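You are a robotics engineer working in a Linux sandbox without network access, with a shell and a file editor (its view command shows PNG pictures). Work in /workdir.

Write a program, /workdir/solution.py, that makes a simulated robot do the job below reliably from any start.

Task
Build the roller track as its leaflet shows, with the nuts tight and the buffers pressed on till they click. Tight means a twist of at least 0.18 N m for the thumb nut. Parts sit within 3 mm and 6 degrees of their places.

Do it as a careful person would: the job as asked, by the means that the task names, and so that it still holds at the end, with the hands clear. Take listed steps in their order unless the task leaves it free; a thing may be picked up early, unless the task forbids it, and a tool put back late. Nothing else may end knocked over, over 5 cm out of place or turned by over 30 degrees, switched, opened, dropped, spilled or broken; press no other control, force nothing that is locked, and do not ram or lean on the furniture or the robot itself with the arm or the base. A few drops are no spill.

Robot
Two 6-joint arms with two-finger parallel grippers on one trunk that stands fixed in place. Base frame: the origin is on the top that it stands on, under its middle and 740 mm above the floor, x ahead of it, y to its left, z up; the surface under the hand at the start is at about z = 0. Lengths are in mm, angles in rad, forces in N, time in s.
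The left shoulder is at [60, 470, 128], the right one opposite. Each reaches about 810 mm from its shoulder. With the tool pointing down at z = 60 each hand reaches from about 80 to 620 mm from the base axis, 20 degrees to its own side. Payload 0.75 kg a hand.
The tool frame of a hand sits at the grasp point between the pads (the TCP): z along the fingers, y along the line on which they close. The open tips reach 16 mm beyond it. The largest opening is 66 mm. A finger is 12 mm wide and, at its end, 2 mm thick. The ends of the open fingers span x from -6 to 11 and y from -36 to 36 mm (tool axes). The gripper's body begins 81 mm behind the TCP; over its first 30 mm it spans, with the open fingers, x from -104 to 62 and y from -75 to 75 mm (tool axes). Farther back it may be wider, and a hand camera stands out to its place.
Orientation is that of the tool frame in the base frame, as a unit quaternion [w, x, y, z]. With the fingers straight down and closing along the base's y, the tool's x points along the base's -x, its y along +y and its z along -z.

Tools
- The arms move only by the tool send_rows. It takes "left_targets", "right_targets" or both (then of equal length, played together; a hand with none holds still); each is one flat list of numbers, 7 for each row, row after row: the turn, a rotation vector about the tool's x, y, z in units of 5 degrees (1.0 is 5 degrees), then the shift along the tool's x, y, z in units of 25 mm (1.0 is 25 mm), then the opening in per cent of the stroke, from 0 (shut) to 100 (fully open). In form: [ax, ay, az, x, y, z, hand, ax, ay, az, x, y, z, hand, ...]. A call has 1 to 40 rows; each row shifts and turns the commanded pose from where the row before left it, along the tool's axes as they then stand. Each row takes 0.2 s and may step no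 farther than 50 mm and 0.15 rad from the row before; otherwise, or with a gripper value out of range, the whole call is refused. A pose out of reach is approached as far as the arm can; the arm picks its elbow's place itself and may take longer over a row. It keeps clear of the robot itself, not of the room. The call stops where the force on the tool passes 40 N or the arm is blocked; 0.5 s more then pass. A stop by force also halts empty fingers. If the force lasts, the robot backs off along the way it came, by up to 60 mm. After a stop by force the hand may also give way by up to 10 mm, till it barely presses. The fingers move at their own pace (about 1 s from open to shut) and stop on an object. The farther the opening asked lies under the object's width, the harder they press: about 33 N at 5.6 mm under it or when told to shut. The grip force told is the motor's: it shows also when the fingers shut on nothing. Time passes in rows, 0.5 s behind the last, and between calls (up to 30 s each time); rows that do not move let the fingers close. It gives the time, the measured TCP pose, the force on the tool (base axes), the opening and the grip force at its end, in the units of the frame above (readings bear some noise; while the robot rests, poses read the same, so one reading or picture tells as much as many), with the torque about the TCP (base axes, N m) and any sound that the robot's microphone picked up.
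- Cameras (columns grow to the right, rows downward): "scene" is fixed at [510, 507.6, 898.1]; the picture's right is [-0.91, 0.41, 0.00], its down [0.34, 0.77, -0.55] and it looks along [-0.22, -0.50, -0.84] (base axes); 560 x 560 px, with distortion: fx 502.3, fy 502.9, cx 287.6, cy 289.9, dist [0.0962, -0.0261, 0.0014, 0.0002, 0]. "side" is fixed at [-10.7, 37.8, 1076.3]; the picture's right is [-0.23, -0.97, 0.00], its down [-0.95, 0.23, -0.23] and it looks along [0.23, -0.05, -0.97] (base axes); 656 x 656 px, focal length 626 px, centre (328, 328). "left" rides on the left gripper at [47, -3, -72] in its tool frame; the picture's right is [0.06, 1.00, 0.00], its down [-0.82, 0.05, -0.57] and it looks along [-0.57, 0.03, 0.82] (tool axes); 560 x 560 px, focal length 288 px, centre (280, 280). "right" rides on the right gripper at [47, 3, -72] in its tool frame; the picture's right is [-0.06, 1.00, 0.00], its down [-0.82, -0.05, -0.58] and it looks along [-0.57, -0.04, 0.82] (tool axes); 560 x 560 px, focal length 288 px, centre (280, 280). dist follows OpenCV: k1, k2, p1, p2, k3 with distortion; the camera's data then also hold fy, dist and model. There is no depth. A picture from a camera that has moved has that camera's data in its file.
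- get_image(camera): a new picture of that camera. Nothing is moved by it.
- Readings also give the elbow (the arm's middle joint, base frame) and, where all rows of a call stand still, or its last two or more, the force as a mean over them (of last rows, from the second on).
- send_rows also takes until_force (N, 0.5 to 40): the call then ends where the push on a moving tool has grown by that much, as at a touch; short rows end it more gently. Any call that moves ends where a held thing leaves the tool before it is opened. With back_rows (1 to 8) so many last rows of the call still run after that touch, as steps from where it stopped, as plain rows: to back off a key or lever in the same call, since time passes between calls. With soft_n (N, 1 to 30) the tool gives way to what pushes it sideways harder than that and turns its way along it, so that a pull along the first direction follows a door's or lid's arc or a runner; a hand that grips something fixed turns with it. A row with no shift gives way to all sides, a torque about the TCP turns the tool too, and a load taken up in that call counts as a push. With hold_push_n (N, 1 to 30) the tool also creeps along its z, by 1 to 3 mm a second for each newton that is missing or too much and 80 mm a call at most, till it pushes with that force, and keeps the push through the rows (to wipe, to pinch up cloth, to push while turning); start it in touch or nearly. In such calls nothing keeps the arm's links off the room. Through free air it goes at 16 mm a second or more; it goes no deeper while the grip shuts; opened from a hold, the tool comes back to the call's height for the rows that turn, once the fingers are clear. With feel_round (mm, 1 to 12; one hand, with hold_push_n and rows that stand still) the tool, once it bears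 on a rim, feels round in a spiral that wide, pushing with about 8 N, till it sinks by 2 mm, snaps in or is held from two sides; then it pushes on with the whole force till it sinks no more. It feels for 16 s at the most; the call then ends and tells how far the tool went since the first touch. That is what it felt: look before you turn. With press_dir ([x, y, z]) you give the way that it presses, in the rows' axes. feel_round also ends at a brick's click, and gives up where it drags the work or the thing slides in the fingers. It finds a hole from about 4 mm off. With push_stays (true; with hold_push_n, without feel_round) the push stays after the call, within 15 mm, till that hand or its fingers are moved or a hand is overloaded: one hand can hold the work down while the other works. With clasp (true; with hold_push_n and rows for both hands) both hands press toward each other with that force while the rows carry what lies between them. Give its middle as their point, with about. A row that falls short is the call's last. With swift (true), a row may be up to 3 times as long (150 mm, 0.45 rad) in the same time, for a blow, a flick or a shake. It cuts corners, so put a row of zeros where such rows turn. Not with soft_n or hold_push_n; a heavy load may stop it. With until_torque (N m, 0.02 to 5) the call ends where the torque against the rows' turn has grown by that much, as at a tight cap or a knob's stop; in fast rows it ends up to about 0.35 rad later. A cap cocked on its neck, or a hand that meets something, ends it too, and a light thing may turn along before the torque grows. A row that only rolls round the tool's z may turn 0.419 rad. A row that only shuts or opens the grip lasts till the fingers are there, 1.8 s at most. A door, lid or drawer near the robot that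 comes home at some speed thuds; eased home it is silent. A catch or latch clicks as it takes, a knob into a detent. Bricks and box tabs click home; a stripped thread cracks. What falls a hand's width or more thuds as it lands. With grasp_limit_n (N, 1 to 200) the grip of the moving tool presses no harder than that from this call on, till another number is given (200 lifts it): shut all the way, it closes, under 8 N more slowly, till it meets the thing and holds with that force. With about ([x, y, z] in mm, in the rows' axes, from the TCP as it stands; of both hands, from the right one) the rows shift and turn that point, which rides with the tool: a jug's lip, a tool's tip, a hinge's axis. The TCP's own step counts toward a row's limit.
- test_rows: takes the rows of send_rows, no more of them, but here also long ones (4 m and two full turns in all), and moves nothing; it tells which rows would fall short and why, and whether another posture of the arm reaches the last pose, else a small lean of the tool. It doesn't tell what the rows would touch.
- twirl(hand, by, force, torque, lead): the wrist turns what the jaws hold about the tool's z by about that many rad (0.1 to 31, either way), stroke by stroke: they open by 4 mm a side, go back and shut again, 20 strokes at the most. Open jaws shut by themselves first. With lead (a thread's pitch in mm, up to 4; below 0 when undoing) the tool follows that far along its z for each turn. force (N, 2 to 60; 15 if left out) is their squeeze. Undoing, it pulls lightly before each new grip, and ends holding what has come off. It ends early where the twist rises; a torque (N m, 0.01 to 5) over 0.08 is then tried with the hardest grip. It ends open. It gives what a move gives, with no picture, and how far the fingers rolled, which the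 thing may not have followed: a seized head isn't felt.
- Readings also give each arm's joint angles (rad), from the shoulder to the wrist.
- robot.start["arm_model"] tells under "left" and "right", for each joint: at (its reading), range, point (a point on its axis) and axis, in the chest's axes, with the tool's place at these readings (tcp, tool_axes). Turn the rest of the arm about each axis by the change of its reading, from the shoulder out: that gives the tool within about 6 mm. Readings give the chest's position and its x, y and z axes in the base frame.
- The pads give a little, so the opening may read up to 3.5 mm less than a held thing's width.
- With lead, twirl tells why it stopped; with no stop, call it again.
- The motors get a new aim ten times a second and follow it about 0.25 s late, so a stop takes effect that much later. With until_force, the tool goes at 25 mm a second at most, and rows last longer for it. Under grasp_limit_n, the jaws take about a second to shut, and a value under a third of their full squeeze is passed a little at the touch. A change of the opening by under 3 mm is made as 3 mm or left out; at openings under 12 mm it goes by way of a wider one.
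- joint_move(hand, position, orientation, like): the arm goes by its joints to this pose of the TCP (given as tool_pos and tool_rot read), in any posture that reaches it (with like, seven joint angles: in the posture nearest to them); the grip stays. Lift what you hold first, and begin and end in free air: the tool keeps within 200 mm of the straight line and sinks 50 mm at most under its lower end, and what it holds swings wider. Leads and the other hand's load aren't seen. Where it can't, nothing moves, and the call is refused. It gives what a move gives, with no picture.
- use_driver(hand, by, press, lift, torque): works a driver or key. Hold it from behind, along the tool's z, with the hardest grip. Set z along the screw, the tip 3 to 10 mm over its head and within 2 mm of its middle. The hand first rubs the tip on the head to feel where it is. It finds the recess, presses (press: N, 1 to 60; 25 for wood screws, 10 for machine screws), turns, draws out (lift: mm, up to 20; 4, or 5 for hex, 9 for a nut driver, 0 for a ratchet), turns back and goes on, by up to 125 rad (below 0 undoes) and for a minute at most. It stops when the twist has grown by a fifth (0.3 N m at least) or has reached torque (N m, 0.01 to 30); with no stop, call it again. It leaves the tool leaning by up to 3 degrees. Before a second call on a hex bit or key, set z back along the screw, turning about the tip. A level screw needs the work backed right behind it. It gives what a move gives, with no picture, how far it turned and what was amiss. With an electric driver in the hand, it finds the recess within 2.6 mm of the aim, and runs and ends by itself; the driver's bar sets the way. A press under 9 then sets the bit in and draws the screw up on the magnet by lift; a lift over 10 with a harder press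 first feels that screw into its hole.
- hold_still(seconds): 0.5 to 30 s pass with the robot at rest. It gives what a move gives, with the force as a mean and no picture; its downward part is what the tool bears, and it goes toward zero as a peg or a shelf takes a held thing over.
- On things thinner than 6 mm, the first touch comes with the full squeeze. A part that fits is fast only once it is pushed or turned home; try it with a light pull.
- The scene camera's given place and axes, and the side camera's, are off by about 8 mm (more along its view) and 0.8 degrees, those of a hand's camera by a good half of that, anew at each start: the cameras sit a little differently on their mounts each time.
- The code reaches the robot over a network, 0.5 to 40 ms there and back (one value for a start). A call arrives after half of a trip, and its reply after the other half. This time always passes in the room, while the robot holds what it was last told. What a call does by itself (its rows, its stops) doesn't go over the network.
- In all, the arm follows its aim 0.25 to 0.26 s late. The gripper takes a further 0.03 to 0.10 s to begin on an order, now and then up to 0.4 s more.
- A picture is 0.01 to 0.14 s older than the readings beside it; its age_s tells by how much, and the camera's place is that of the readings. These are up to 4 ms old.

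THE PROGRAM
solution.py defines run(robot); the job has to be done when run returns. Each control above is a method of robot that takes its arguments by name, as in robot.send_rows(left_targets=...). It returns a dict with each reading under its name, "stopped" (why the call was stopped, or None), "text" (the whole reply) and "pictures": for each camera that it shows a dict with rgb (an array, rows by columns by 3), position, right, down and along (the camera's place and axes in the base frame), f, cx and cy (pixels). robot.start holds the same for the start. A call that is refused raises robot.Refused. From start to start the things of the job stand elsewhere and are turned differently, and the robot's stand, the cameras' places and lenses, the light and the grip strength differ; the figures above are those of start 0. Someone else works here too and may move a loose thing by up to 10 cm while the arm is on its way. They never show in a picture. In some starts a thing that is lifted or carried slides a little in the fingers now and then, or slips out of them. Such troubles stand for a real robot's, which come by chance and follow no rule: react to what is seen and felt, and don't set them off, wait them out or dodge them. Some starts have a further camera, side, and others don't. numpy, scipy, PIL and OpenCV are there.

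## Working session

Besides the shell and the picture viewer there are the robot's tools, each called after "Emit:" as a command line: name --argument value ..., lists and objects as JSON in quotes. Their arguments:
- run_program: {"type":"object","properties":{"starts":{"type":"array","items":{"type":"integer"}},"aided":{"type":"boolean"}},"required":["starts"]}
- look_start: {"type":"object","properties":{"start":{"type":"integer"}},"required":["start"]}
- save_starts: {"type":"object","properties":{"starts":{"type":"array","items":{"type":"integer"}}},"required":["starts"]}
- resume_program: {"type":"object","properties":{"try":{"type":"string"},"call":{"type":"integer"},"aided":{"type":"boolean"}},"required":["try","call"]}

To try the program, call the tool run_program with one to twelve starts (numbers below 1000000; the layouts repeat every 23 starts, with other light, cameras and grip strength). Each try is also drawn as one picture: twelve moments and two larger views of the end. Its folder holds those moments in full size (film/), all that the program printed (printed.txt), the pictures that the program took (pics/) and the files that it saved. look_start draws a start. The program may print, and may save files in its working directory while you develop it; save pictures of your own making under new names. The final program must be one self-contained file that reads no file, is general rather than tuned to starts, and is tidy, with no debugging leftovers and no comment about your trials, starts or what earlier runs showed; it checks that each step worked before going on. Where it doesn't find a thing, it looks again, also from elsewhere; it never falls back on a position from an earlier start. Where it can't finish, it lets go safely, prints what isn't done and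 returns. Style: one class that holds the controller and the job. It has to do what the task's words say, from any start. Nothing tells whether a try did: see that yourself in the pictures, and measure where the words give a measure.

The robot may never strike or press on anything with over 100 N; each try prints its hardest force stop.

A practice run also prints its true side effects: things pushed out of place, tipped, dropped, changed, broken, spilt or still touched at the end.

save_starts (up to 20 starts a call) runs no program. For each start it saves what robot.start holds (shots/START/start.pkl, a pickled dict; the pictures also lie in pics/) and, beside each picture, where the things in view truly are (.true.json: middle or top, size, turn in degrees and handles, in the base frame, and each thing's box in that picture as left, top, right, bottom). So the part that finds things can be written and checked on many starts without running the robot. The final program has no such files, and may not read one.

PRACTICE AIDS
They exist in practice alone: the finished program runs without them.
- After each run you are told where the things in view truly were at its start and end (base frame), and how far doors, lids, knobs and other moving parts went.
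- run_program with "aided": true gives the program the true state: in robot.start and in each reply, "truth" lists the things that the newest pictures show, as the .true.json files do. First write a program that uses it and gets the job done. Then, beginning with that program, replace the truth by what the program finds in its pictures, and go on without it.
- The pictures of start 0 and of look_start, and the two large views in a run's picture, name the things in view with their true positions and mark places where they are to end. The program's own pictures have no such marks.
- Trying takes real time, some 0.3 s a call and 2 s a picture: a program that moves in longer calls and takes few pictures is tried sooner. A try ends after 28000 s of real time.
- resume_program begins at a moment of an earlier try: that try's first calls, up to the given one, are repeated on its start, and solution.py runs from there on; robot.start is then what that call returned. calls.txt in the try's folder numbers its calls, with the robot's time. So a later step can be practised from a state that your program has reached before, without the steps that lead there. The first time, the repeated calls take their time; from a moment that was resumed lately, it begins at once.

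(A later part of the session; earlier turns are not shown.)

```bash
cd /workdir/dev; cat src/0*.py src/1_geometry.py src/2_shapes.py 2>/dev/null
```

```text
"""Build the roller track in the leaflet's order: rollers, buffers, stop plate, rails, thumb nuts, flag.

The arms are first calibrated on pictures of the track's frame. Each part is then found by its colour, measured by
fitting its edges, carried by whichever arm reaches (with a stop on the way where one grip won't do), set in and
checked in a new picture. Lengths are in mm and angles in rad; a pose is a 4 x 4 matrix.
"""
import functools
import itertools
from types import SimpleNamespace as Record

import cv2
import numpy as np
from numpy.linalg import inv, norm
from scipy.spatial.distance import cdist
from scipy.spatial.transform import Rotation

X, Y, Z = np.eye(3)
DEG = np.pi / 180


# ------------------------------------------------------------------------------------------------ rigid motions

def shift(*offset):
    pose = np.eye(4)
    pose[:3, 3] = np.ravel(offset)
    return pose


def turn(vector):
    pose = np.eye(4)
    pose[:3, :3] = cv2.Rodrigues(np.asarray(vector, float))[0]
    return pose


def twist(six):
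    """The pose for a shift and a rotation vector."""
    return shift(six[:3]) @ turn(six[3:])


def untwist(pose):
    return np.r_[pose[:3, 3], Rotation.from_matrix(pose[:3, :3]).as_rotvec()]


def apply(pose, points):
    return np.asarray(points, float) @ pose[:3, :3].T + pose[:3, 3]


def adjoint(pose):
    """Carries a small twist from a pose's own axes into those of its parent."""
    out = np.kron(np.eye(2), pose[:3, :3])
    out[:3, 3:] = np.cross(pose[:3, 3], pose[:3, :3].T).T
    return out


def spread(sigmas, axes):
    """The covariance of a twist whose six standard deviations are given along other axes."""
    carry = adjoint(axes)
    return carry @ np.diag(np.square(sigmas)) @ carry.T


def facing(pose):
    """A pose's rotation alone."""
    return shift(-pose[:3, 3]) @ pose


def upright(pose):
    """The pose on the table with the same place and heading."""
    return shift(*pose[:2, 3], 0) @ turn(Z * np.arctan2(pose[1, 0], pose[0, 0]))


def between(start, end, share):
    return shift((end[:3, 3] - start[:3, 3]) * share) @ start @ turn(untwist(inv(start) @ end)[3:] * share)


# ------------------------------------------------------------------------------------------------------ the arms

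DOWN = np.diag([-1., 1, -1, 1])
SIDE = {"left": -1, "right": 1}
OTHER = {"left": "right", "right": "left"}
SHOULDER = {"left": np.array([60., 470, 128]), "right": np.array([60., -470, 128])}
UPPER_ARM, FOREARM, HAND = np.array([59.5, 0, 300]), 300., 199.7
JOINT_LOW = np.array([-2.9, -1.7, 0.55, -2.9, 0.25, -2.97])
JOINT_HIGH = np.array([2.9, 1.17, 2.95, 2.9, 2.13, 2.97])
RAISED = np.array([0, -0.05, 1.55, 0, 1.65, 0])
PLAY = np.array([2.6, 14, 7, 1.6, 3.5, 3]) * 1e-3      # how far friction lets each joint trail its aim
SAG = np.array([0, -4, -1, 0, 0, 0]) * 1e-3            # the middle of that play
STROKE = 66.
PAD = np.array([4., 0, 8])                             # the middle of the pads, in the tool's axes
CAMERA = {"left": shift(50.5, -2, -78) @ turn(np.array([-28, -26.5, 83.5]) * DEG),
          "right": shift(51.5, 3, -77.5) @ turn(np.array([-26.8, -28.8, 90.5]) * DEG)}


def chain(hand, joints):
    """The tool's pose at these joint angles, with each joint's axis and a point on it."""
    side = SIDE[hand]
    pose, axes, points = shift(SHOULDER[hand]), [], []
    for axis, angle, link in zip((side * Z, Y, Y, side * Z, Y, side * Z), joints,
                                 (0 * Z, UPPER_ARM, FOREARM * Z, 0 * Z, 0 * Z, HAND * Z)):
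        axes.append(pose[:3, :3] @ axis)
        points.append(pose[:3, 3])
        pose = pose @ turn(axis * angle) @ shift(link)
    return pose, np.array(axes), np.array(points)


def forward(hand, joints):
    return chain(hand, joints)[0]


def jacobian(hand, joints, point=(0, 0, 0)):
    pose, axes, points = chain(hand, joints)
    return np.vstack([np.cross(axes, apply(pose, point) - points).T, axes.T])


def inverse(hand, pose):
    """The joint angles for a pose, elbow up; out of reach the arm comes out stretched."""
    side, upper = SIDE[hand], norm(UPPER_ARM)
    wrist = pose[:3, 3] - pose[:3, 2] * HAND - SHOULDER[hand]
    heading, kink = np.arctan2(wrist[1], wrist[0]), np.arctan2(UPPER_ARM[0], UPPER_ARM[2])
    bend = np.arccos(min(1, max(-1, (wrist @ wrist - upper ** 2 - FOREARM ** 2) / (2 * upper * FOREARM))))
    lean = (np.arctan2(np.hypot(*wrist[:2]), wrist[2])
            - np.arctan2(FOREARM * np.sin(bend), upper + FOREARM * np.cos(bend)))
    rest = turn(-Y * (lean + bend)) @ turn(-Z * heading) @ pose
    return np.array([side * heading, lean - kink, bend + kink, side * np.arctan2(rest[1, 2], rest[0, 2]),
                     np.arctan2(np.hypot(*rest[:2, 2]), rest[2, 2]), side * np.arctan2(rest[2, 1], -rest[2, 0])])


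def joint_room(joints):
    """How far the joints are from the nearest end of their working range."""
    return min((joints - JOINT_LOW).min(), (JOINT_HIGH - joints).min())


@functools.lru_cache(None)
def gripper_balls(gap):
    """Balls (x, y, z, radius) in the tool's axes that cover the gripper; those of its body include a margin."""
    balls = []
    for z in (16, 12, 8, 3, -3, -10, -18, -27, -37, -46, -55, -64):
        back, front, inner, outer = (np.interp(-z, (-16, 37, 52, 73), ends) for ends in
                                     ((-1.5, -22, -29, -23), (9, 20, 27, 25), (0, 5.5, 7, 7), (2.4, 25, 31, 32)))
        balls += [(x, side * (gap / 2 + y), z, (16 - z) / 20) for side in (1, -1) for y in (inner, outer)
                  for x in np.linspace(back, front, 3 if z > -5 else 5)]
    balls += [(x, y, -87, 20) for x in (-18, 14) for y in np.linspace(-66, 66, 7)]
    balls += [(55, 0, -85, 16), (36, 0, -86, 10), (-50, 0, -122, 18), (-12, 0, -120, 36), (-10, 0, -160, 45)]
    balls += [(x, y, z, 20) for x, z in ((-78, -118), (-100, -106), (-104, -122)) for y in (-14, 14)]
    return np.array(balls + [(0, 0, -HAND, 48)])


def finger_outline(gap):
    """Sharp edges of the two fingers, by which a hand's camera finds its own place."""
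    lines = []
    for side in (1, -1):
        front, back, root, low, high = (np.array((x, side * (gap / 2 + y), z)) for x, y, z in (
            (9, -0.05, 15.5), (-1.43, -0.1, 15.97), (-26.14, 6.82, -51.7), (8.54, 2.26, 14.8), (19.03, 24.84, -37)))
        lines += [(front, back, 8), (back, root, 40),
                  (low + (high - low) * 0.03, low + (high - low) * (0.9 if gap > 45 else 0.7), 30)]
    return solid(lines)


def finger_hulls(gap):
    """Corners of convex pieces that hide what lies behind the fingers."""
    blade = [(9, 0, 16), (-1.5, 0, 16), (9, 2.4, 16), (-1.5, 2.4, 16),
             (-27, 6.8, -52), (-27, 30, -52), (19.5, 25, -37), (18.5, 5.5, -37)]
    root = [(x, y, z) for x, z in ((19, -37), (25, -42), (28, -52), (24, -78), (-22, -78), (-26, -55))
            for y in (6.5, 33)]
    return [(np.array(piece) + Y * gap / 2) * (1, side, 1) for piece in (blade, root) for side in (1, -1)]


def apart(balls, others):
    """The least distance between two sets of balls."""
    return (cdist(balls[:, :3], others[:, :3]) - balls[:, 3:] - others[:, 3]).min()


def sweep(start, end):
    """Postures from one to another, all joints turning evenly, about a centimetre apart."""
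    return np.linspace(start, end, int(norm((end - start) * (550, 550, 400, 200, 200, 150)) / 10) + 2)


def paced(hand, postures):
    """The postures of a leg at which rows end: gently at both ends, and within a row's limits."""
    poses = [forward(hand, joints) for joints in postures]
    steps = [untwist(inv(one) @ two) for one, two in zip(poses, poses[1:])]
    rows = np.cumsum([0] + [max(norm(step[:3]) / 40, norm(step[3:]) / 0.135, 1e-6) for step in steps])
    if rows[-1] < 0.01:
        return []
    marks = np.cumsum([0.5] + [1] * int(rows[-1]) + [0.5, 0.2])
    return np.transpose([np.interp(marks / marks[-1] * rows[-1], rows, angles) for angles in np.transpose(postures)])


# -------------------------------------------------------------------------------------------------------- shapes

def solid(lines=(), rings=(), boxes=(), drums=()):
    """A shape: edges to look for in pictures, and the boxes and drums that it fills.

    A line is (from, to, points), a ring (axis, middle, radius, points), a box two opposite corners and a drum
    (axis, middle, radius, half length, points on each line of its outline). An axis is 0, 1 or 2.
    """
    points, ways = [np.zeros((0, 3))], [np.zeros((0, 3))]
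    for start, end, count in lines:
        way = np.subtract(end, start)
        points.append(start + np.outer(np.arange(1, count + 1) / (count + 1), way))
        ways.append(np.tile(way / norm(way), (count, 1)))
    for axis, middle, radius, count in rings:
        angles, plane = np.arange(count) * 2 * np.pi / count, np.delete(np.eye(3), axis, 0)
        points.append(middle + radius * np.c_[np.cos(angles), np.sin(angles)] @ plane)
        ways.append(np.c_[-np.sin(angles), np.cos(angles)] @ plane)
    boxes = np.sort(np.reshape(boxes, (-1, 2, 3)).astype(float), 1)
    corners = [*boxes.reshape(-1, 3), np.zeros(3)]
    for axis, middle, radius, half, _ in drums:
        size = np.where(np.arange(3) == axis, half, radius)
        corners += [middle - size, middle + size]
    return Record(points=np.vstack(points), ways=np.vstack(ways), boxes=boxes, drums=drums,
                  low=np.min(corners, 0), high=np.max(corners, 0))


def box_lines(low, high, counts):
    """The twelve edges of a box, with so many points on those along x, y and z."""
    lines = []
    for corner in itertools.product(*zip(low, high)):
        lines += [(corner, np.where(np.arange(3) == axis, high, corner), counts[axis])
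                  for axis in range(3) if corner[axis] == low[axis]]
    return lines


def distance(shape, points, far=40.):
    """How far points (in the shape's axes) lie outside it; values above far are lower bounds."""
    def outside(excess):
        return norm(np.maximum(excess, 0), axis=-1) + np.minimum(excess.max(-1), 0)

    out = outside(np.maximum(shape.low - points, points - shape.high))
    near = out < far
    if near.any():
        points = points[near]
        gaps = [outside(np.maximum(shape.boxes[:, :1] - points, points - shape.boxes[:, 1:]))]
        for axis, middle, radius, half, _ in shape.drums:
            offset = points - middle
            gaps.append(outside(np.c_[norm(np.delete(offset, axis, 1), axis=1) - radius, abs(offset[:, axis]) - half]))
        out[near] = np.vstack(gaps).min(0)
    return out


def hidden(shape, points, eye, grow):
    """Which points the shape, grown by so much, hides from the eye."""
    rays = eye - points
    rays[abs(rays) < 1e-9] = 1e-9
    first = (shape.boxes[:, 0] - grow - points[:, None]) / rays[:, None]
    last = (shape.boxes[:, 1] + grow - points[:, None]) / rays[:, None]
    out = (np.minimum(first, last).max(2).clip(0) < np.maximum(first, last).min(2).clip(None, 1)).any(1)
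    for axis, middle, radius, half, _ in shape.drums:
        offset = points - middle
        across, way = np.delete(offset, axis, 1), np.delete(rays, axis, 1)
        length = (way ** 2).sum(1)
        nearest = -(across * way).sum(1) / length
        chord = np.sqrt((nearest ** 2 - ((across ** 2).sum(1) - (radius + grow) ** 2) / length).clip(0))
        ends = np.sort([(end * (half + grow) - offset[:, axis]) / rays[:, axis] for end in (-1, 1)], 0)
        out |= np.maximum(ends[0], nearest - chord).clip(0) < np.minimum(ends[1], nearest + chord).clip(None, 1)
    return out


# The frame's axes: x toward the buffer end, the flag's socket at +y, z up from the table.
FRAME_TOP = 49.8
NOTCHES = 86.6 - 46.04 * np.arange(6)
BRAKE_NOTCHES = (0, 3)
STUDS = [(x, y) for y in (78, -78) for x in (63.57, -120.56)]
PINS = [(131.63, 32), (131.63, -32)]
PLATE_SLOT = 154.69
SOCKET = ((117.5, 72.4, FRAME_TOP), (137.85, 85.8, 71.6))


def frame_shape():
    end, top = 168.5, FRAME_TOP
    lines, rings, boxes, drums = box_lines(*SOCKET, (4, 4, 4)), [], [SOCKET], []
    cuts = [(x, 5.7, 4.37, 39.2) for x in NOTCHES[::-1]] + [(PLATE_SLOT, 4.7, 3.24, 16.5)]
    for side in (1, -1):
        inner, joint, outer = side * 65, side * 76, side * 87
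        lines += [((-end, y, z), (end, y, z), count) for y, z, count in ((outer, top, 60), (outer, 0, 12))]
        for x in (end, -end):
            lines += [((x, outer, top), (x, inner, top), 8)] + [((x, y, 0), (x, y, top), 5) for y in (inner, outer)]
        boxes.append(((-end, joint, 0), (end, outer, top)))
        x = -end
        for middle, mouth, half, floor in cuts:
            lines += [((x, inner, top), (middle - mouth, inner, top), 8),
                      ((middle - half, inner, floor), (middle + half, inner, floor), 2)]
            for wall in (-1, 1):
                lines += [((middle + wall * mouth, inner, top), (middle + wall * mouth, joint, top), 3),
                          ((middle + wall * half, inner, floor), (middle + wall * half, inner, top - 3), 2)]
            boxes += [((x, inner, 0), (middle - mouth, joint, top)),
                      ((middle - mouth, inner, 0), (middle + mouth, joint, floor))]
            x = middle + mouth
        lines.append(((x, inner, top), (end, inner, top), 2))
        boxes.append(((x, inner, 0), (end, joint, top)))
    for places, foot, tip, radius in ((STUDS, top, 76, 2.97), (PINS, 31.4, 47.9, 2.85)):
        drums += [(2, (x, y, (foot + tip - 1.5) / 2), 3.92, (tip - 1.5 - foot) / 2, 6) for x, y in places]
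        rings += [(2, (x, y, tip), radius, 10) for x, y in places]
    for near, far, height in ((148.5, 114.9, 31.4), (16.3, -23.3, 19.5), (-123.8, -163.4, 19.5)):
        boxes.append(((near, -65, 0), (far, 65, height)))
        lines += [((x, -65, height), (x, 65, height), 25) for x in (near, far)]
        lines += [((near, y, height), (far, y, height), 8) for y in (-65, 65)]
    return solid(lines, rings, boxes, drums)


def roller_shape():
    rings = [(0, side * x * X, radius, count) for side in (1, -1)
             for x, radius, count in ((59.4, 13.8, 24), (62.9, 12.3, 16))]
    return solid(rings=rings, drums=[(0, 0 * X, 14, 59.4, 20), (0, 0 * X, 12.3, 62.9, 0), (0, 0 * X, 4, 74.5, 0)])


def rail_shape():
    box = (-136, -11, -9), (136, 11, 9)
    return solid(box_lines(*box, (30, 6, 3)), [(2, (x, 0, 9), 4.5, 12) for x in (-92.07, 92.07)], [box])


def plate_shape():
    lines = [((-71, y, z), (71, y, z), 20) for y in (-3, 3) for z in (-39, 39)]
    lines += [((x, y, -35), (x, y, 35), 12) for y in (-3, 3) for x in (-75, 75)]
    return solid(lines, boxes=[((-75, -3, -39), (75, 3, 39))])


def flag_shape():
    head, stem = ((-23, -2.5, 16), (23, 2.5, 60)), ((-6, -2.5, -60), (6, 2.5, 16))
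    return solid(box_lines(*head, (10, 1, 8)) + box_lines(*stem, (2, 0, 12)), boxes=[head, stem])


def nut_shape():
    return solid(rings=[(2, 9 * Z, 13.2, 24), (2, -5 * Z, 13.2, 16), (2, 9 * Z, 4.25, 20)],
                 drums=[(2, 2 * Z, 13.2, 7, 3), (2, 0 * Z, 8, 9, 0)])


def buffer_shape():
    return solid(rings=[(2, -20 * Z, 11, 32), (2, 19.6 * Z, 9.2, 32)],
                 drums=[(2, -1.3 * Z, 11, 18.7, 10), (2, 0 * Z, 9.2, 19.6, 0)])


def grid(*ranges):
    return np.array(list(itertools.product(*ranges)), float)


def spins(axis, count):
    return [turn(axis * 2 * np.pi * k / count) for k in range(count)]


def roller_kind(colour, count):
    return Record(
        shape=roller_shape(), colour=colour, count=count, width=28, play=9, lift=26, depth=12,
        skin=grid(range(-50, 51, 10), [0], [0]),
        balls=np.r_[grid(range(-50, 51, 10), [0], [0], [14]), grid((-70, 70), [0], [0], [4])],
        alike=[flip @ spin for flip in spins(Z, 2) for spin in spins(X, 48)],
        holds=[(0, 0, 0)], tilts=(0, 12, 24),
        rests=[(np.eye(4), height, (120, 28), (height,)) for height in (22, 14)])


# For each kind of part, in axes at its middle:
#   width, play  what the fingers close on, and how much wider they open to go round it
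#   lift, depth  how far above its place it is free to travel, and how far it goes into its place
#   skin, balls  points that show its colour, and balls that cover it
#   alike        turns that leave it looking the same
#   holds, tilts where the pads may take it (x, z, cost), and at what angles from above (degrees, either way)
#   rests        how it may lie: turn, height, size of its outline from above, heights at which it fills that outline
KINDS = {
    "steel roller": roller_kind("grey", 4),
    "brake roller": roller_kind("orange", 2),
    "buffer": Record(
        shape=buffer_shape(), colour="black", count=2, width=22, play=12, lift=30, depth=16.5,
        skin=grid([-4, 4], [-4, 4], [-14, 0, 14]), balls=grid([0], [0], (-9, 0, 9), [12]),
        alike=spins(Z, 24), holds=[(0, 9, 0)], tilts=(0, 15, 30, 45, 52, 60, 66, 78, 90, 105, 120),
        rests=[(turn(Y * 90 * DEG), 11, (40, 22), (11,)), (turn(Y * -90 * DEG), 11, (40, 22), (11,)),
               (np.eye(4), 20, (22, 22), (4, 36))]),
    "stop plate": Record(
        shape=plate_shape(), colour="red", count=1, width=6, play=16, lift=45, depth=33.5,
        skin=grid(range(-66, 67, 12), [0], (-10, 10, 30)), balls=grid(range(-70, 71, 14), [0], range(-35, 36, 14), [4]),
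        alike=spins(Z, 2), holds=[(0, 26, 0), (-30, 28, 0.6), (30, 28, 0.6)], tilts=(0, 15, 30, 42),
        rests=[(np.eye(4), 45, (150, 6), (30, 80))]),
    "rail": Record(
        shape=rail_shape(), colour="yellow", count=2, width=22, play=11, lift=36, depth=26.2,
        skin=grid(range(-130, 131, 20), (-6, 6), [8]), balls=grid(range(-126, 127, 14), [0], [2], [11]),
        alike=spins(Z, 2), holds=[(0, 3, 0), (0, 6, 0.3)], tilts=(0, 10, 20, 30, 40),
        rests=[(np.eye(4), 9, (272, 22), (2, 17))]),
    "thumb nut": Record(
        shape=nut_shape(), colour="yellow", count=4, width=26.5, play=11, lift=16, depth=2,
        skin=grid((-7, 7), (-7, 7), (3, 8)), balls=grid([0], [0], [4], [13]),
        alike=spins(Z, 12), holds=[(0, 3.5, 0)], tilts=(0, 12, 24, 36),
        rests=[(np.eye(4), 9, (26, 26), (6, 17))]),
    "flag": Record(
        shape=flag_shape(), colour="blue", count=1, width=5, play=16, lift=32, depth=21.8,
        skin=np.r_[grid((-19, 19), [0], (20, 32, 44, 56)), grid([0], [0], range(-30, 15, 10))],
        balls=np.r_[grid((-18, 0, 18), [0], (21, 38, 55), [6]), grid([0], [0], range(-54, 15, 10), [6])],
        alike=spins(Z, 2), holds=[(0, 44, 0)], tilts=(0, 15, 30, 45, 55),
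        rests=[(np.eye(4), 66, (46, 5), (86, 122))]),
}
FRAME = frame_shape()
LEAFLET = solid(box_lines((0, -215, 0), (1, 215, 305), (0, 40, 30)), boxes=[((0, -215, 0), (4, 215, 305))])
LEAFLET_LEAN = turn(Y * 28.6 * DEG)
TRAY = solid(boxes=[((-81, -135, 0), (81, 135, 6)), ((65, -135, 0), (81, 135, 26)), ((-65, -135, 0), (-81, 135, 26))])
HOLDERS = {"stop plate": solid(boxes=[((-50, -28, -45), (50, 28, -23)), ((-90, -28, -45), (90, 28, -39))]),
           "flag": solid(boxes=[((-13, -9.5, -66), (13, 9.5, -40)), ((-20, -28, -66), (20, 28, -60))])}
ROBOT = solid(drums=[(2, (0, 0, 30), 48, 30, 0), (2, (-8, 0, 130), 32, 130, 0), (2, (-25, 0, 400), 35, 200, 0)]
              + [(2, (60, y, half), radius, half, 0) for y in (470, -470) for radius, half in ((116, 8), (72, 70))])
```

```bash
cd /workdir/dev; cat src/3_vision.py src/4_motion.py
```

```text
# -------------------------------------------------------------------------------------------------------- vision

def make_view(picture, camera, gap):
    """Prepare a hand camera's picture; camera is its pose on the tool, gap that of the fingers."""
    rgb = picture["rgb"].astype(np.float32)
    level = np.median(rgb[::8, ::8].sum(2)) / 3 + 10
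    soft = cv2.GaussianBlur(np.log(rgb + 0.25 * level), (0, 0), 0.7)
    dx, dy = cv2.Sobel(soft, -1, 1, 0) / 8, cv2.Sobel(soft, -1, 0, 1) / 8
    tensor = cv2.GaussianBlur(np.dstack([(dx * dx - dy * dy).sum(2), 2 * (dx * dy).sum(2), (dx * dx + dy * dy).sum(2)]),
                              (0, 0), 0.9)
    view = Record(image=cv2.GaussianBlur(rgb / level, (0, 0), 0.6), slopes=tensor[..., :2] / (tensor[..., 2:] + 9e-4),
                  focal=picture["f"], centre=np.array([picture["cx"], picture["cy"]]) - 0.5, colours=colours(rgb))
    fingers = np.zeros(rgb.shape[:2], np.uint8)
    for hull in finger_hulls(gap) if gap is not None else ():
        cv2.fillConvexPoly(fingers, cv2.convexHull(project(view, apply(inv(camera), hull)).astype(np.int32)), 1)
    view.free = cv2.dilate(fingers, np.ones((7, 7), np.uint8)) == 0
    return view


def colours(rgb):
    """A mask for each colour of the job, judged against the wood of the table."""
    red, green, blue = np.log(cv2.GaussianBlur(rgb, (0, 0), 0.8) + 3).transpose(2, 0, 1)
    red, blue = red - green, blue - green
    wood = (abs(red - 0.23) < 0.2) & (abs(blue + 0.4) < 0.25) & (green > 3.6)
    usual = [np.median(plane[wood]) for plane in (red, green, blue)] if wood.mean() > 0.05 else (0.22, 4.4, -0.35)
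    red, light, blue = red - usual[0], green - usual[1], blue - usual[2]
    cool = blue - red
    return {"yellow": (blue < -0.38) & (red < 0.18 - 0.2 * blue), "orange": (blue < -0.3) & (red > 0.3),
            "red": (red > 0.5) & (blue > -0.4), "blue": cool > 1.15, "slate": (cool > 0.5) & (light > -1.3),
            "black": (light < -0.75) & (cool > 0.2), "grey": (cool > 0.27) & (cool < 1) & (light > -0.75),
            "white": (cool > 0.27) & (cool < 0.85) & (light > -0.25), "wood": wood}


def project(view, points):
    return points[..., :2] / np.maximum(points[..., 2:], 1e-3) * view.focal + view.centre


def sample(image, pixels, border=cv2.BORDER_CONSTANT):
    return cv2.remap(image, pixels.astype(np.float32), None, cv2.INTER_LINEAR, borderMode=border)


def lookup(mask, pixels):
    """A mask's values at pixels; False at the picture's border and beyond."""
    index = np.rint(pixels.clip(0, len(mask) - 1)).astype(int)
    return mask[index[..., 1], index[..., 0]] & (index.min(-1) >= 3) & (index.max(-1) < len(mask) - 3)


def in_sight(view, points, others):
    """Which points, in the camera's axes, are in the picture and hidden neither by the fingers nor by others."""
    seen = (points[:, 2] > 15) & lookup(view.free, project(view, points))
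    for shape, pose in others:
        back = inv(pose)
        seen[seen] = ~hidden(shape, apply(back, points[seen]), back[:3, 3], 0.8)
    return seen


def visible_edges(view, shape, pose, others):
    """The edge points that show when the shape has this pose in the camera's axes, with their pixels, their
    normals in the picture and how a twist of the shape moves them along those normals."""
    eye = inv(pose)[:3, 3]
    points, ways = [shape.points], [shape.ways]
    for axis, middle, radius, half, count in shape.drums:
        along = np.eye(3)[axis]
        toward = (eye - middle) * (1 - along)
        near = min(radius / norm(toward), 1)
        toward = toward / norm(toward)
        for side in (1, -1) if count else ():
            rim = middle + radius * (near * toward + side * np.sqrt(1 - near ** 2) * np.cross(along, toward))
            points.append(rim + np.outer(np.linspace(-half, half, count + 2)[1:-1], along))
            ways.append(np.tile(along, (count, 1)))
    points, ways = np.vstack(points), np.vstack(ways)
    placed = apply(pose, points)
    pixels = project(view, placed)
    tangents = project(view, apply(pose, points + 0.1 * ways)) - pixels
    lengths = norm(tangents, axis=1)
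    keep = lengths * placed[:, 2] > 0.025 * view.focal
    keep[keep] = in_sight(view, placed[keep], others)
    keep[keep] = ~hidden(shape, points[keep], eye, -0.25)
    points, placed, normals = points[keep], placed[keep], tangents[keep, ::-1] * (1, -1) / lengths[keep, None]
    pull = np.c_[normals, -(normals * placed[:, :2]).sum(1) / placed[:, 2]] * view.focal / placed[:, 2:] @ pose[:3, :3]
    return Record(points=points, pixels=pixels[keep], normals=normals, motion=np.c_[pull, np.cross(points, pull)])


def edge_offsets(view, edges, reach):
    """Along each normal, where the three strongest edges of the picture lie and how much they count."""
    steps = np.arange(-reach - 1.5, reach + 1.6, 0.5)
    pixels = edges.pixels[:, None] + steps[:, None] * edges.normals[:, None]
    along = edges.normals[:, None, ::-1] * (1, -1)
    profile = sum(sample(view.image, pixels + along * k, cv2.BORDER_REPLICATE) for k in (-1, 0, 1)) / 3
    change = norm(profile[:, 2:] - profile[:, :-2], axis=2)
    before, here, after = change[:, :-2], change[:, 1:-1], change[:, 2:]
    peak = (here > before) & (here >= after) & lookup(view.free, pixels[:, 2:-2])
    offsets = steps[2:-2] + peak * 0.25 * (before - after) / np.minimum(before - 2 * here + after, -1e-9)
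    strength = peak * here / (norm(profile[:, 2:-2], axis=2) + 0.4)
    best = np.argsort(-strength, 1)[:, :3]
    strength, offsets = np.take_along_axis(strength, best, 1), np.take_along_axis(offsets, best, 1)
    return offsets, strength ** 2 / (strength ** 2 + 0.025 ** 2) * np.sqrt(strength / (strength[:, :1] + 1e-9))


def refine(view, shape, guess, doubt, start, others=(), rounds=((5, 2.5), (3, 1.2), (2, 0.7))):
    """Pull a shape's edges from a start onto those of the picture, held by a guess with the covariance doubt."""
    fit, hold = Record(pose=start, score=0., count=0, information=np.zeros((6, 6))), inv(doubt)
    for reach, width in rounds:
        edges = visible_edges(view, shape, fit.pose, others)
        if len(edges.points) < 6:
            return Record(pose=start, score=0., count=0, information=np.zeros((6, 6)))
        offsets, strength = edge_offsets(view, edges, reach)
        step, drift, scale = np.zeros(6), untwist(inv(guess) @ fit.pose), max(width, 1) ** -2
        for _ in range(6):
            weights = strength * np.exp(-0.5 * ((offsets - (edges.motion @ step)[:, None]) / width) ** 2)
            weights = weights / (weights.sum(1, keepdims=True) + 0.25) * scale
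            information = (edges.motion.T * weights.sum(1)) @ edges.motion
            step = np.linalg.solve(information + hold, edges.motion.T @ (weights * offsets).sum(1) - hold @ drift)
        score = (strength * np.exp(-0.5 * (offsets - (edges.motion @ step)[:, None]) ** 2)).max(1).mean()
        fit = Record(pose=fit.pose @ twist(step), score=score, count=len(edges.points), information=information)
    return fit


def locate(view, shape, guess, doubt, others=(), tries=1500):
    """The best fit of a shape near a guess: a random search on the directions of edges, then refinement."""
    edges, random = visible_edges(view, shape, guess, others), np.random.default_rng(0)
    if len(edges.points) < 6:
        return refine(view, shape, guess, doubt, guess, others)
    chosen = random.permutation(len(edges.points))[:240]
    across, down = edges.normals[chosen].T
    wanted, root = np.c_[across ** 2 - down ** 2, 2 * across * down].astype(np.float32), np.linalg.cholesky(doubt)
    variances, axes = np.linalg.eigh(2 * root.T @ edges.motion.T @ edges.motion @ root / len(edges.points))
    reach, root, slopes = np.sqrt(variances.clip(1e-9)), root @ axes, view.slopes * view.free[..., None]

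    def merit(trials, blur):
        twists = trials.reshape(-1, 6) @ root.T
        turned = edges.points[chosen] @ Rotation.from_rotvec(twists[:, 3:]).as_matrix().transpose(0, 2, 1)
        found = sample(cv2.GaussianBlur(slopes, (0, 0), blur), project(view, apply(guess, turned + twists[:, None, :3])))
        return (found * wanted).sum(2).mean(1).reshape(trials.shape[:-1]) * np.exp(-(trials ** 2).sum(-1) / 150)

    blur = float(np.clip(reach.max() / 5, 1, 4))
    trials = random.normal(size=(tries, 6))
    trials, best = trials[np.argsort(-merit(trials, blur))], []
    while len(trials) and len(best) < 20:
        best.append(trials[0])
        trials = trials[norm((trials - trials[0]) * reach, axis=1) > 1.5 * blur]
    best = np.array(best)
    for width in np.maximum(blur * np.array([1, 0.8, 0.6, 0.5, 0.3, 0.3]), 0.7):
        trials = best[:, None] + random.normal(size=(len(best), 40, 6)) * np.minimum(0.5, 0.7 * width / reach)
        trials[:, 0] = best
        merits = merit(trials, width)
        best = trials[np.arange(len(best)), merits.argmax(1)][np.argsort(-merits.max(1))[:max(3, len(best) * 3 // 4)]]
    fits = [refine(view, shape, guess, doubt, guess @ twist(root @ trial), others) for trial in (np.zeros(6), *best)]
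    return max(fits, key=lambda fit: fit.score * min(fit.count, len(edges.points) * 0.8)
               * np.exp(-norm(np.linalg.solve(root, untwist(inv(guess) @ fit.pose))) ** 2 / 300))


def colour_share(view, kind, pose, others):
    """The share of a part's visible skin that has its colour, at this pose in the camera's axes."""
    points = apply(pose, kind.skin)
    points = points[in_sight(view, points, others)]
    return lookup(view.colours[kind.colour], project(view, points)).mean() if len(points) > 1 else 0.


MAP_CORNER, MAP_STEP = np.array([-80., -720]), 2.
MAP = np.stack(np.meshgrid(np.arange(390), np.arange(620)), -1) * MAP_STEP + MAP_CORNER


def from_above(view, colour, heights):
    """Maps of the table: where something of this colour may stand at all these heights, and what the view covers."""
    filled = covered = norm(MAP - view.pose[:2, 3], axis=2) < 1.5 * view.pose[2, 3]
    for height in heights:
        pixels = project(view, apply(inv(view.pose), np.dstack([MAP, np.full(MAP.shape[:2], height)])))
        filled = filled & (sample(view.colours[colour].astype(np.float32), pixels) > 0.4)
        covered = covered & (sample(view.free.astype(np.float32), pixels) > 0.9)
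    return filled & covered, covered


def blobs(filled, size):
    """Poses on the table for the patches of a map that could be all or most of an outline of this size."""
    poses = []
    for contour in cv2.findContours(filled.astype(np.uint8), cv2.RETR_EXTERNAL, cv2.CHAIN_APPROX_SIMPLE)[0]:
        middle, sides, angle = cv2.minAreaRect(contour)
        width, length = (np.sort(sides) + 1) * MAP_STEP
        if 0.55 * size[0] < length < 1.15 * size[0] + 12 and 0.4 * size[1] < width < 1.5 * size[1] + 8:
            pose = shift(*(MAP_CORNER + np.array(middle) * MAP_STEP), 0) @ turn(Z * (angle + 90 * (sides[0] < sides[1])) * DEG)
            missing = (size[0] - length) / 2
            poses += [pose @ shift(x, 0, 0) for x in ((-missing, missing) if missing > 8 else (0,))]
    return poses


def frame_guesses(view, count=4):
    """Where the frame may be, from its three slate crossbars with bare wood between them."""
    slate, wood = (from_above(view, colour, (20,))[0][::2, ::2].astype(np.float32) for colour in ("slate", "wood"))
    step, found = 2 * MAP_STEP, []
    x, y = np.meshgrid(*[np.arange(-46, 47) * step] * 2)
    for angle in np.arange(0, 180, 4) * DEG:
        along, across = x * np.cos(angle) + y * np.sin(angle), y * np.cos(angle) - x * np.sin(angle)
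        inside = (abs(across) < 62) & (abs(along) < 156)
        bars = inside & ((abs(along) < 18) | (abs(along) > 120))
        match = cv2.filter2D(slate - wood, -1, (2. * bars - 1. * (inside & ~bars)).astype(np.float32),
                             borderType=cv2.BORDER_CONSTANT)
        _, best, _, place = cv2.minMaxLoc(match)
        found.append((best, shift(*(MAP_CORNER + np.array(place) * step), 0) @ turn(Z * angle)))
    poses = []
    for _, pose in sorted(found, key=lambda entry: -entry[0]):
        if all(norm(pose[:, 3] - other[:, 3]) > 25 or abs(pose[:, 0] @ other[:, 0]) < 0.98 for other in poses):
            poses.append(pose)
    return [pose @ flip @ shift(4.7, 0, 0) for pose in poses[:count] for flip in spins(Z, 2)]


# ------------------------------------------------------------------------------------------------------- the job

class TrackBuilder:
    """Drives both arms and does the job. A step that goes wrong raises RuntimeError and is tried anew."""

    def __init__(self, robot):
        self.robot, self.reading = robot, robot.start
        self.arms = {hand: Record(aim=self.joints(hand), slack=np.zeros(6), gap=STROKE, load=None,
                                  mount=CAMERA[hand], mount_doubt=np.diag([4, 4, 4, 0.015, 0.015, 0.015]) ** 2)
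                     for hand in SIDE}
        self.errors = np.zeros(39)
        self.frame, self.parts = None, []
        self.fixtures = {"robot": (ROBOT, np.eye(4)),
                         "leaflet": (solid(boxes=[((0, -400, 0), (4, 250, 305))]), shift(500, 0, 0) @ LEAFLET_LEAN),
                         "unseen": (solid(boxes=[((-100, -800, 0), (800, 800, 128))]), np.eye(4))}
        self.adopt(self.errors)

    # ---- where the arms are

    def joints(self, hand):
        """The joint angles as read, made finer with the pose that is read beside them."""
        joints = np.delete(self.reading[hand + "_joint angles"], 2)
        pose, weights = forward(hand, joints), np.repeat([1 / 0.15, 1 / 0.0012], 3)
        read = Rotation.from_quat(np.roll(self.reading[hand + "_tool_rot"], -1))
        miss = np.r_[self.reading[hand + "_tool_pos"] - pose[:3, 3],
                     (read * Rotation.from_matrix(pose[:3, :3].T)).as_rotvec()]
        effect = jacobian(hand, joints) * weights[:, None]
        return joints + np.linalg.solve(effect.T @ effect + np.eye(6) / 0.0007 ** 2, effect.T @ (miss * weights))

    def model(self, hand, errors):
        """An arm's joint offsets, its camera's pose on the tool and the error of its stand."""
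        own, foot = errors[:36].reshape(2, 18)[int(hand == "right")], shift(SHOULDER[hand] - 48 * Z)
        return own[:6], twist(own[6:12]) @ self.arms[hand].mount, foot @ twist(own[12:]) @ inv(foot)

    def adopt(self, errors):
        self.errors = errors
        for hand, arm in self.arms.items():
            arm.offsets, arm.camera, arm.stand = self.model(hand, errors)

    def tool(self, hand, joints=None):
        """Where the tool truly is, now or at these joint readings."""
        arm = self.arms[hand]
        return arm.stand @ forward(hand, (self.joints(hand) if joints is None else joints) + arm.offsets)

    def posture(self, hand, pose):
        """The joint readings at which the tool truly has this pose."""
        return inverse(hand, inv(self.arms[hand].stand) @ pose) - self.arms[hand].offsets

    def room(self, hand, pose):
        """How far a pose is within reach, as an angle; below zero it is out of reach."""
        joints = self.posture(hand, pose)
        return min(joint_room(joints), joint_room(joints + self.arms[hand].offsets) + 0.05)

    # ---- what is in the way

    def things(self, *without):
        """Shapes and poses of all that stands on the table."""
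        lying = [part for part in self.parts if part.hand is None and all(part is not other for other in without)]
        return ([(FRAME, self.frame)] * (self.frame is not None) + list(self.fixtures.values())
                + [(part.kind.shape, self.place(part)) for part in lying]
                + [part.holder for part in self.parts if part.holder])

    def place(self, part):
        if part.hand:
            return self.tool(part.hand) @ part.grip
        return part.pose if part.seat is None else self.frame @ part.seat

    def body(self, hand, joints, gap, load=None):
        """Balls that cover the gripper, the forearm and a load, in the base frame."""
        balls = gripper_balls(round(gap))
        if load is not None:
            balls = np.r_[balls, np.c_[apply(load.grip, load.kind.balls[:, :3]), load.kind.balls[:, 3]]]
        pose, _, points = chain(hand, joints + self.arms[hand].offsets)
        forearm = np.c_[np.linspace(points[3], points[2], 6)[1:], [42] * 5]
        return np.r_[np.c_[apply(self.arms[hand].stand @ pose, balls[:, :3]), balls[:, 3]], forearm]

    def gauge(self, hand, gap, load=None, without=(), alone=False):
        """A function that tells how far a posture keeps from the table, the things on it and the other arm."""
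        things = [(shape, inv(pose)) for shape, pose in self.things(*without)]
        other = self.body(OTHER[hand], self.joints(OTHER[hand]), self.reading[OTHER[hand] + "_grip_width"])

        def clearance(joints):
            balls = self.body(hand, joints, gap, load)
            elbow = chain(hand, joints)[2][2]
            upper_arm = np.c_[np.linspace(SHOULDER[hand], elbow, 6)[:4], [50] * 4]
            gaps = [balls[:, 2]] + [distance(shape, apply(back, balls[:, :3])) for shape, back in things]
            return min((np.min(gaps, 0) - balls[:, 3]).min(), apart(balls[:-5], upper_arm),
                       np.inf if alone else apart(balls, other))

        return clearance

    # ---- moving

    def call(self, control, **arguments):
        self.reading = getattr(self.robot, control)(**arguments)
        return self.reading["stopped"]

    def send(self, hand, aims, gap=None, rest=0, **options):
        """Aim the joints at these angles, a row for each, then rest for some rows. Tells why it stopped, if it did."""
        arm = self.arms[hand]
        arm.gap = arm.gap if gap is None else min(gap, STROKE)
        aims = [arm.aim, *aims]
        poses = [forward(hand, aim) for aim in aims]
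        steps = [untwist(inv(one) @ two) for one, two in zip(poses, poses[1:])] + [np.zeros(6)] * rest
        rows = np.array([[*step[3:] / (5 * DEG), *step[:3] / 25, arm.gap / STROKE * 100] for step in steps])
        for change in np.diff(aims, axis=0):
            arm.slack = np.clip(arm.slack + change / PLAY, -1, 1)
        arm.aim = aims[-1]
        for piece in np.array_split(rows, -(-len(rows) // 40)):
            stopped = self.call("send_rows", **{hand + "_targets": piece.ravel().tolist()}, **options)
            if stopped or "out of reach" in self.reading["text"]:
                arm.aim, arm.slack = self.joints(hand), np.zeros(6)
                return stopped or "out of reach"
        return None

    def resync(self, hand):
        """Make the robot's aim the pose that it reads, after a control that has moved the aim by itself."""
        try:
            self.call("joint_move", hand=hand, position=self.reading[hand + "_tool_pos"],
                      orientation=self.reading[hand + "_tool_rot"], like=self.reading[hand + "_joint angles"])
        except self.robot.Refused:
            pass
        self.arms[hand].aim, self.arms[hand].slack = self.joints(hand), np.zeros(6)

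    def line(self, hand, start, end, step=10.):
        """Postures along the straight way between two poses, without the first."""
        way = untwist(inv(start) @ end)
        count = int(max(norm(way[:3]), 250 * norm(way[3:])) / step) + 1
        return [self.posture(hand, between(start, end, k / count)) for k in range(1, count + 1)]

    def move(self, hand, target, point=PAD, step=15., gap=None, **options):
        """Take a point of the tool precisely to its place at a pose nearby.

        Each joint is led by the lag that friction gives it. Where a stiff joint would have to turn back by a
        hair, it stays, and the wrist makes up for it.
        """
        arm, now = self.arms[hand], self.joints(hand)
        path = np.array(self.line(hand, self.tool(hand), target, step))
        need = path[-1] - now
        free = (abs(need) > np.where(need * arm.slack > 0.9 * abs(need), 0.001, 0.002 + PLAY / 4)) | (np.arange(6) > 2)
        effect = jacobian(hand, now, point) * np.array([1, 1, 0.3, 60, 60, 60])[:, None]
        extra = -need * ~free
        extra[free] = np.linalg.lstsq(effect[:, free], -effect @ extra, rcond=1e-3)[0]
        way = np.sign(need + extra) * (abs(need + extra) > 0.0007)
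        lag = np.clip(arm.aim - now + abs(way) * (way - arm.slack) * PLAY * 0.8,
                      SAG - PLAY - 0.012, SAG + PLAY + 0.012)
        aims = [now, *(path + extra)] + lag
        aims = [*aims[1:-1], 0.25 * aims[-2] + 0.75 * aims[-1], aims[-1]] if abs(need).max() > 0.012 else aims[-1:]
        stopped = self.send(hand, aims, gap, **options)
        if stopped and "until_force" not in options:
            raise RuntimeError(f"the {hand} arm was stopped: {stopped}")
        return apply(target, point) - apply(self.tool(hand), point)

    def route(self, hand, target, gap, load):
        """Legs of postures that lead to a pose clear of everything, or None."""
        clearance = self.gauge(hand, gap, load)

        def exits(joints):
            pose, ways = self.tool(hand, joints), [[[joints]]]
            raised = np.r_[joints[0], RAISED[1:5], joints[5]]
            for lift in (20, 45, 80, 120):
                for end in (shift(Z * lift) @ pose, pose @ shift(Z * -lift))[:1 + (load is None)]:
                    leg = [joints, *self.line(hand, pose, end)]
                    if min(map(joint_room, leg)) > -0.03:
                        ways.append([leg])
            return ways + [[*way, sweep(way[0][-1], way[0][-1] + share * (raised - way[0][-1]))]
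                           for way in ways[:3] for share in (0.3, 0.6, 1)]

        def clear(path, first, last):
            index = 0
            while index < len(path):
                spare = clearance(path[index]) - min(15, first + 2 * index - 2.5, last + 2 * (len(path) - index) - 4.5)
                if spare < 0:
                    return False
                index += 1 + int(spare / 15)
            return True

        start, goal = self.joints(hand), self.posture(hand, target)
        first, last = clearance(start), clearance(goal)
        outs = [way for way in exits(start) if clear(np.vstack(way), first, np.inf)]
        ins = [way for way in exits(goal) if clear(np.vstack(way), last, np.inf)]
        routes = [[*out, sweep(out[-1][-1], back[-1][-1]), *[leg[::-1] for leg in back[::-1]]]
                  for out in outs for back in ins]
        routes.sort(key=lambda legs: sum(map(len, legs)))
        return next((legs for legs in routes if clear(np.vstack(legs), first, last)), None)

    def travel(self, hand, target, gap=None):
        """Go to a pose by a way that is clear."""
        arm = self.arms[hand]
        width = arm.load.kind.width if arm.load else max(arm.gap, gap or 0)
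        legs = self.route(hand, target, width, arm.load)
        if legs is None:
            raise RuntimeError(f"the {hand} arm has no clear way")
        aims = [aim + SAG for leg in legs for aim in paced(hand, leg)]
        stopped = self.send(hand, [legs[0][0] + SAG, *aims], gap)
        if stopped:
            raise RuntimeError(f"the {hand} arm was stopped: {stopped}")

    def park(self, hand):
        resting = np.r_[0.15, RAISED[1:]]
        if abs(self.joints(hand) - resting).max() > 0.1:
            self.travel(hand, self.tool(hand, resting))
```

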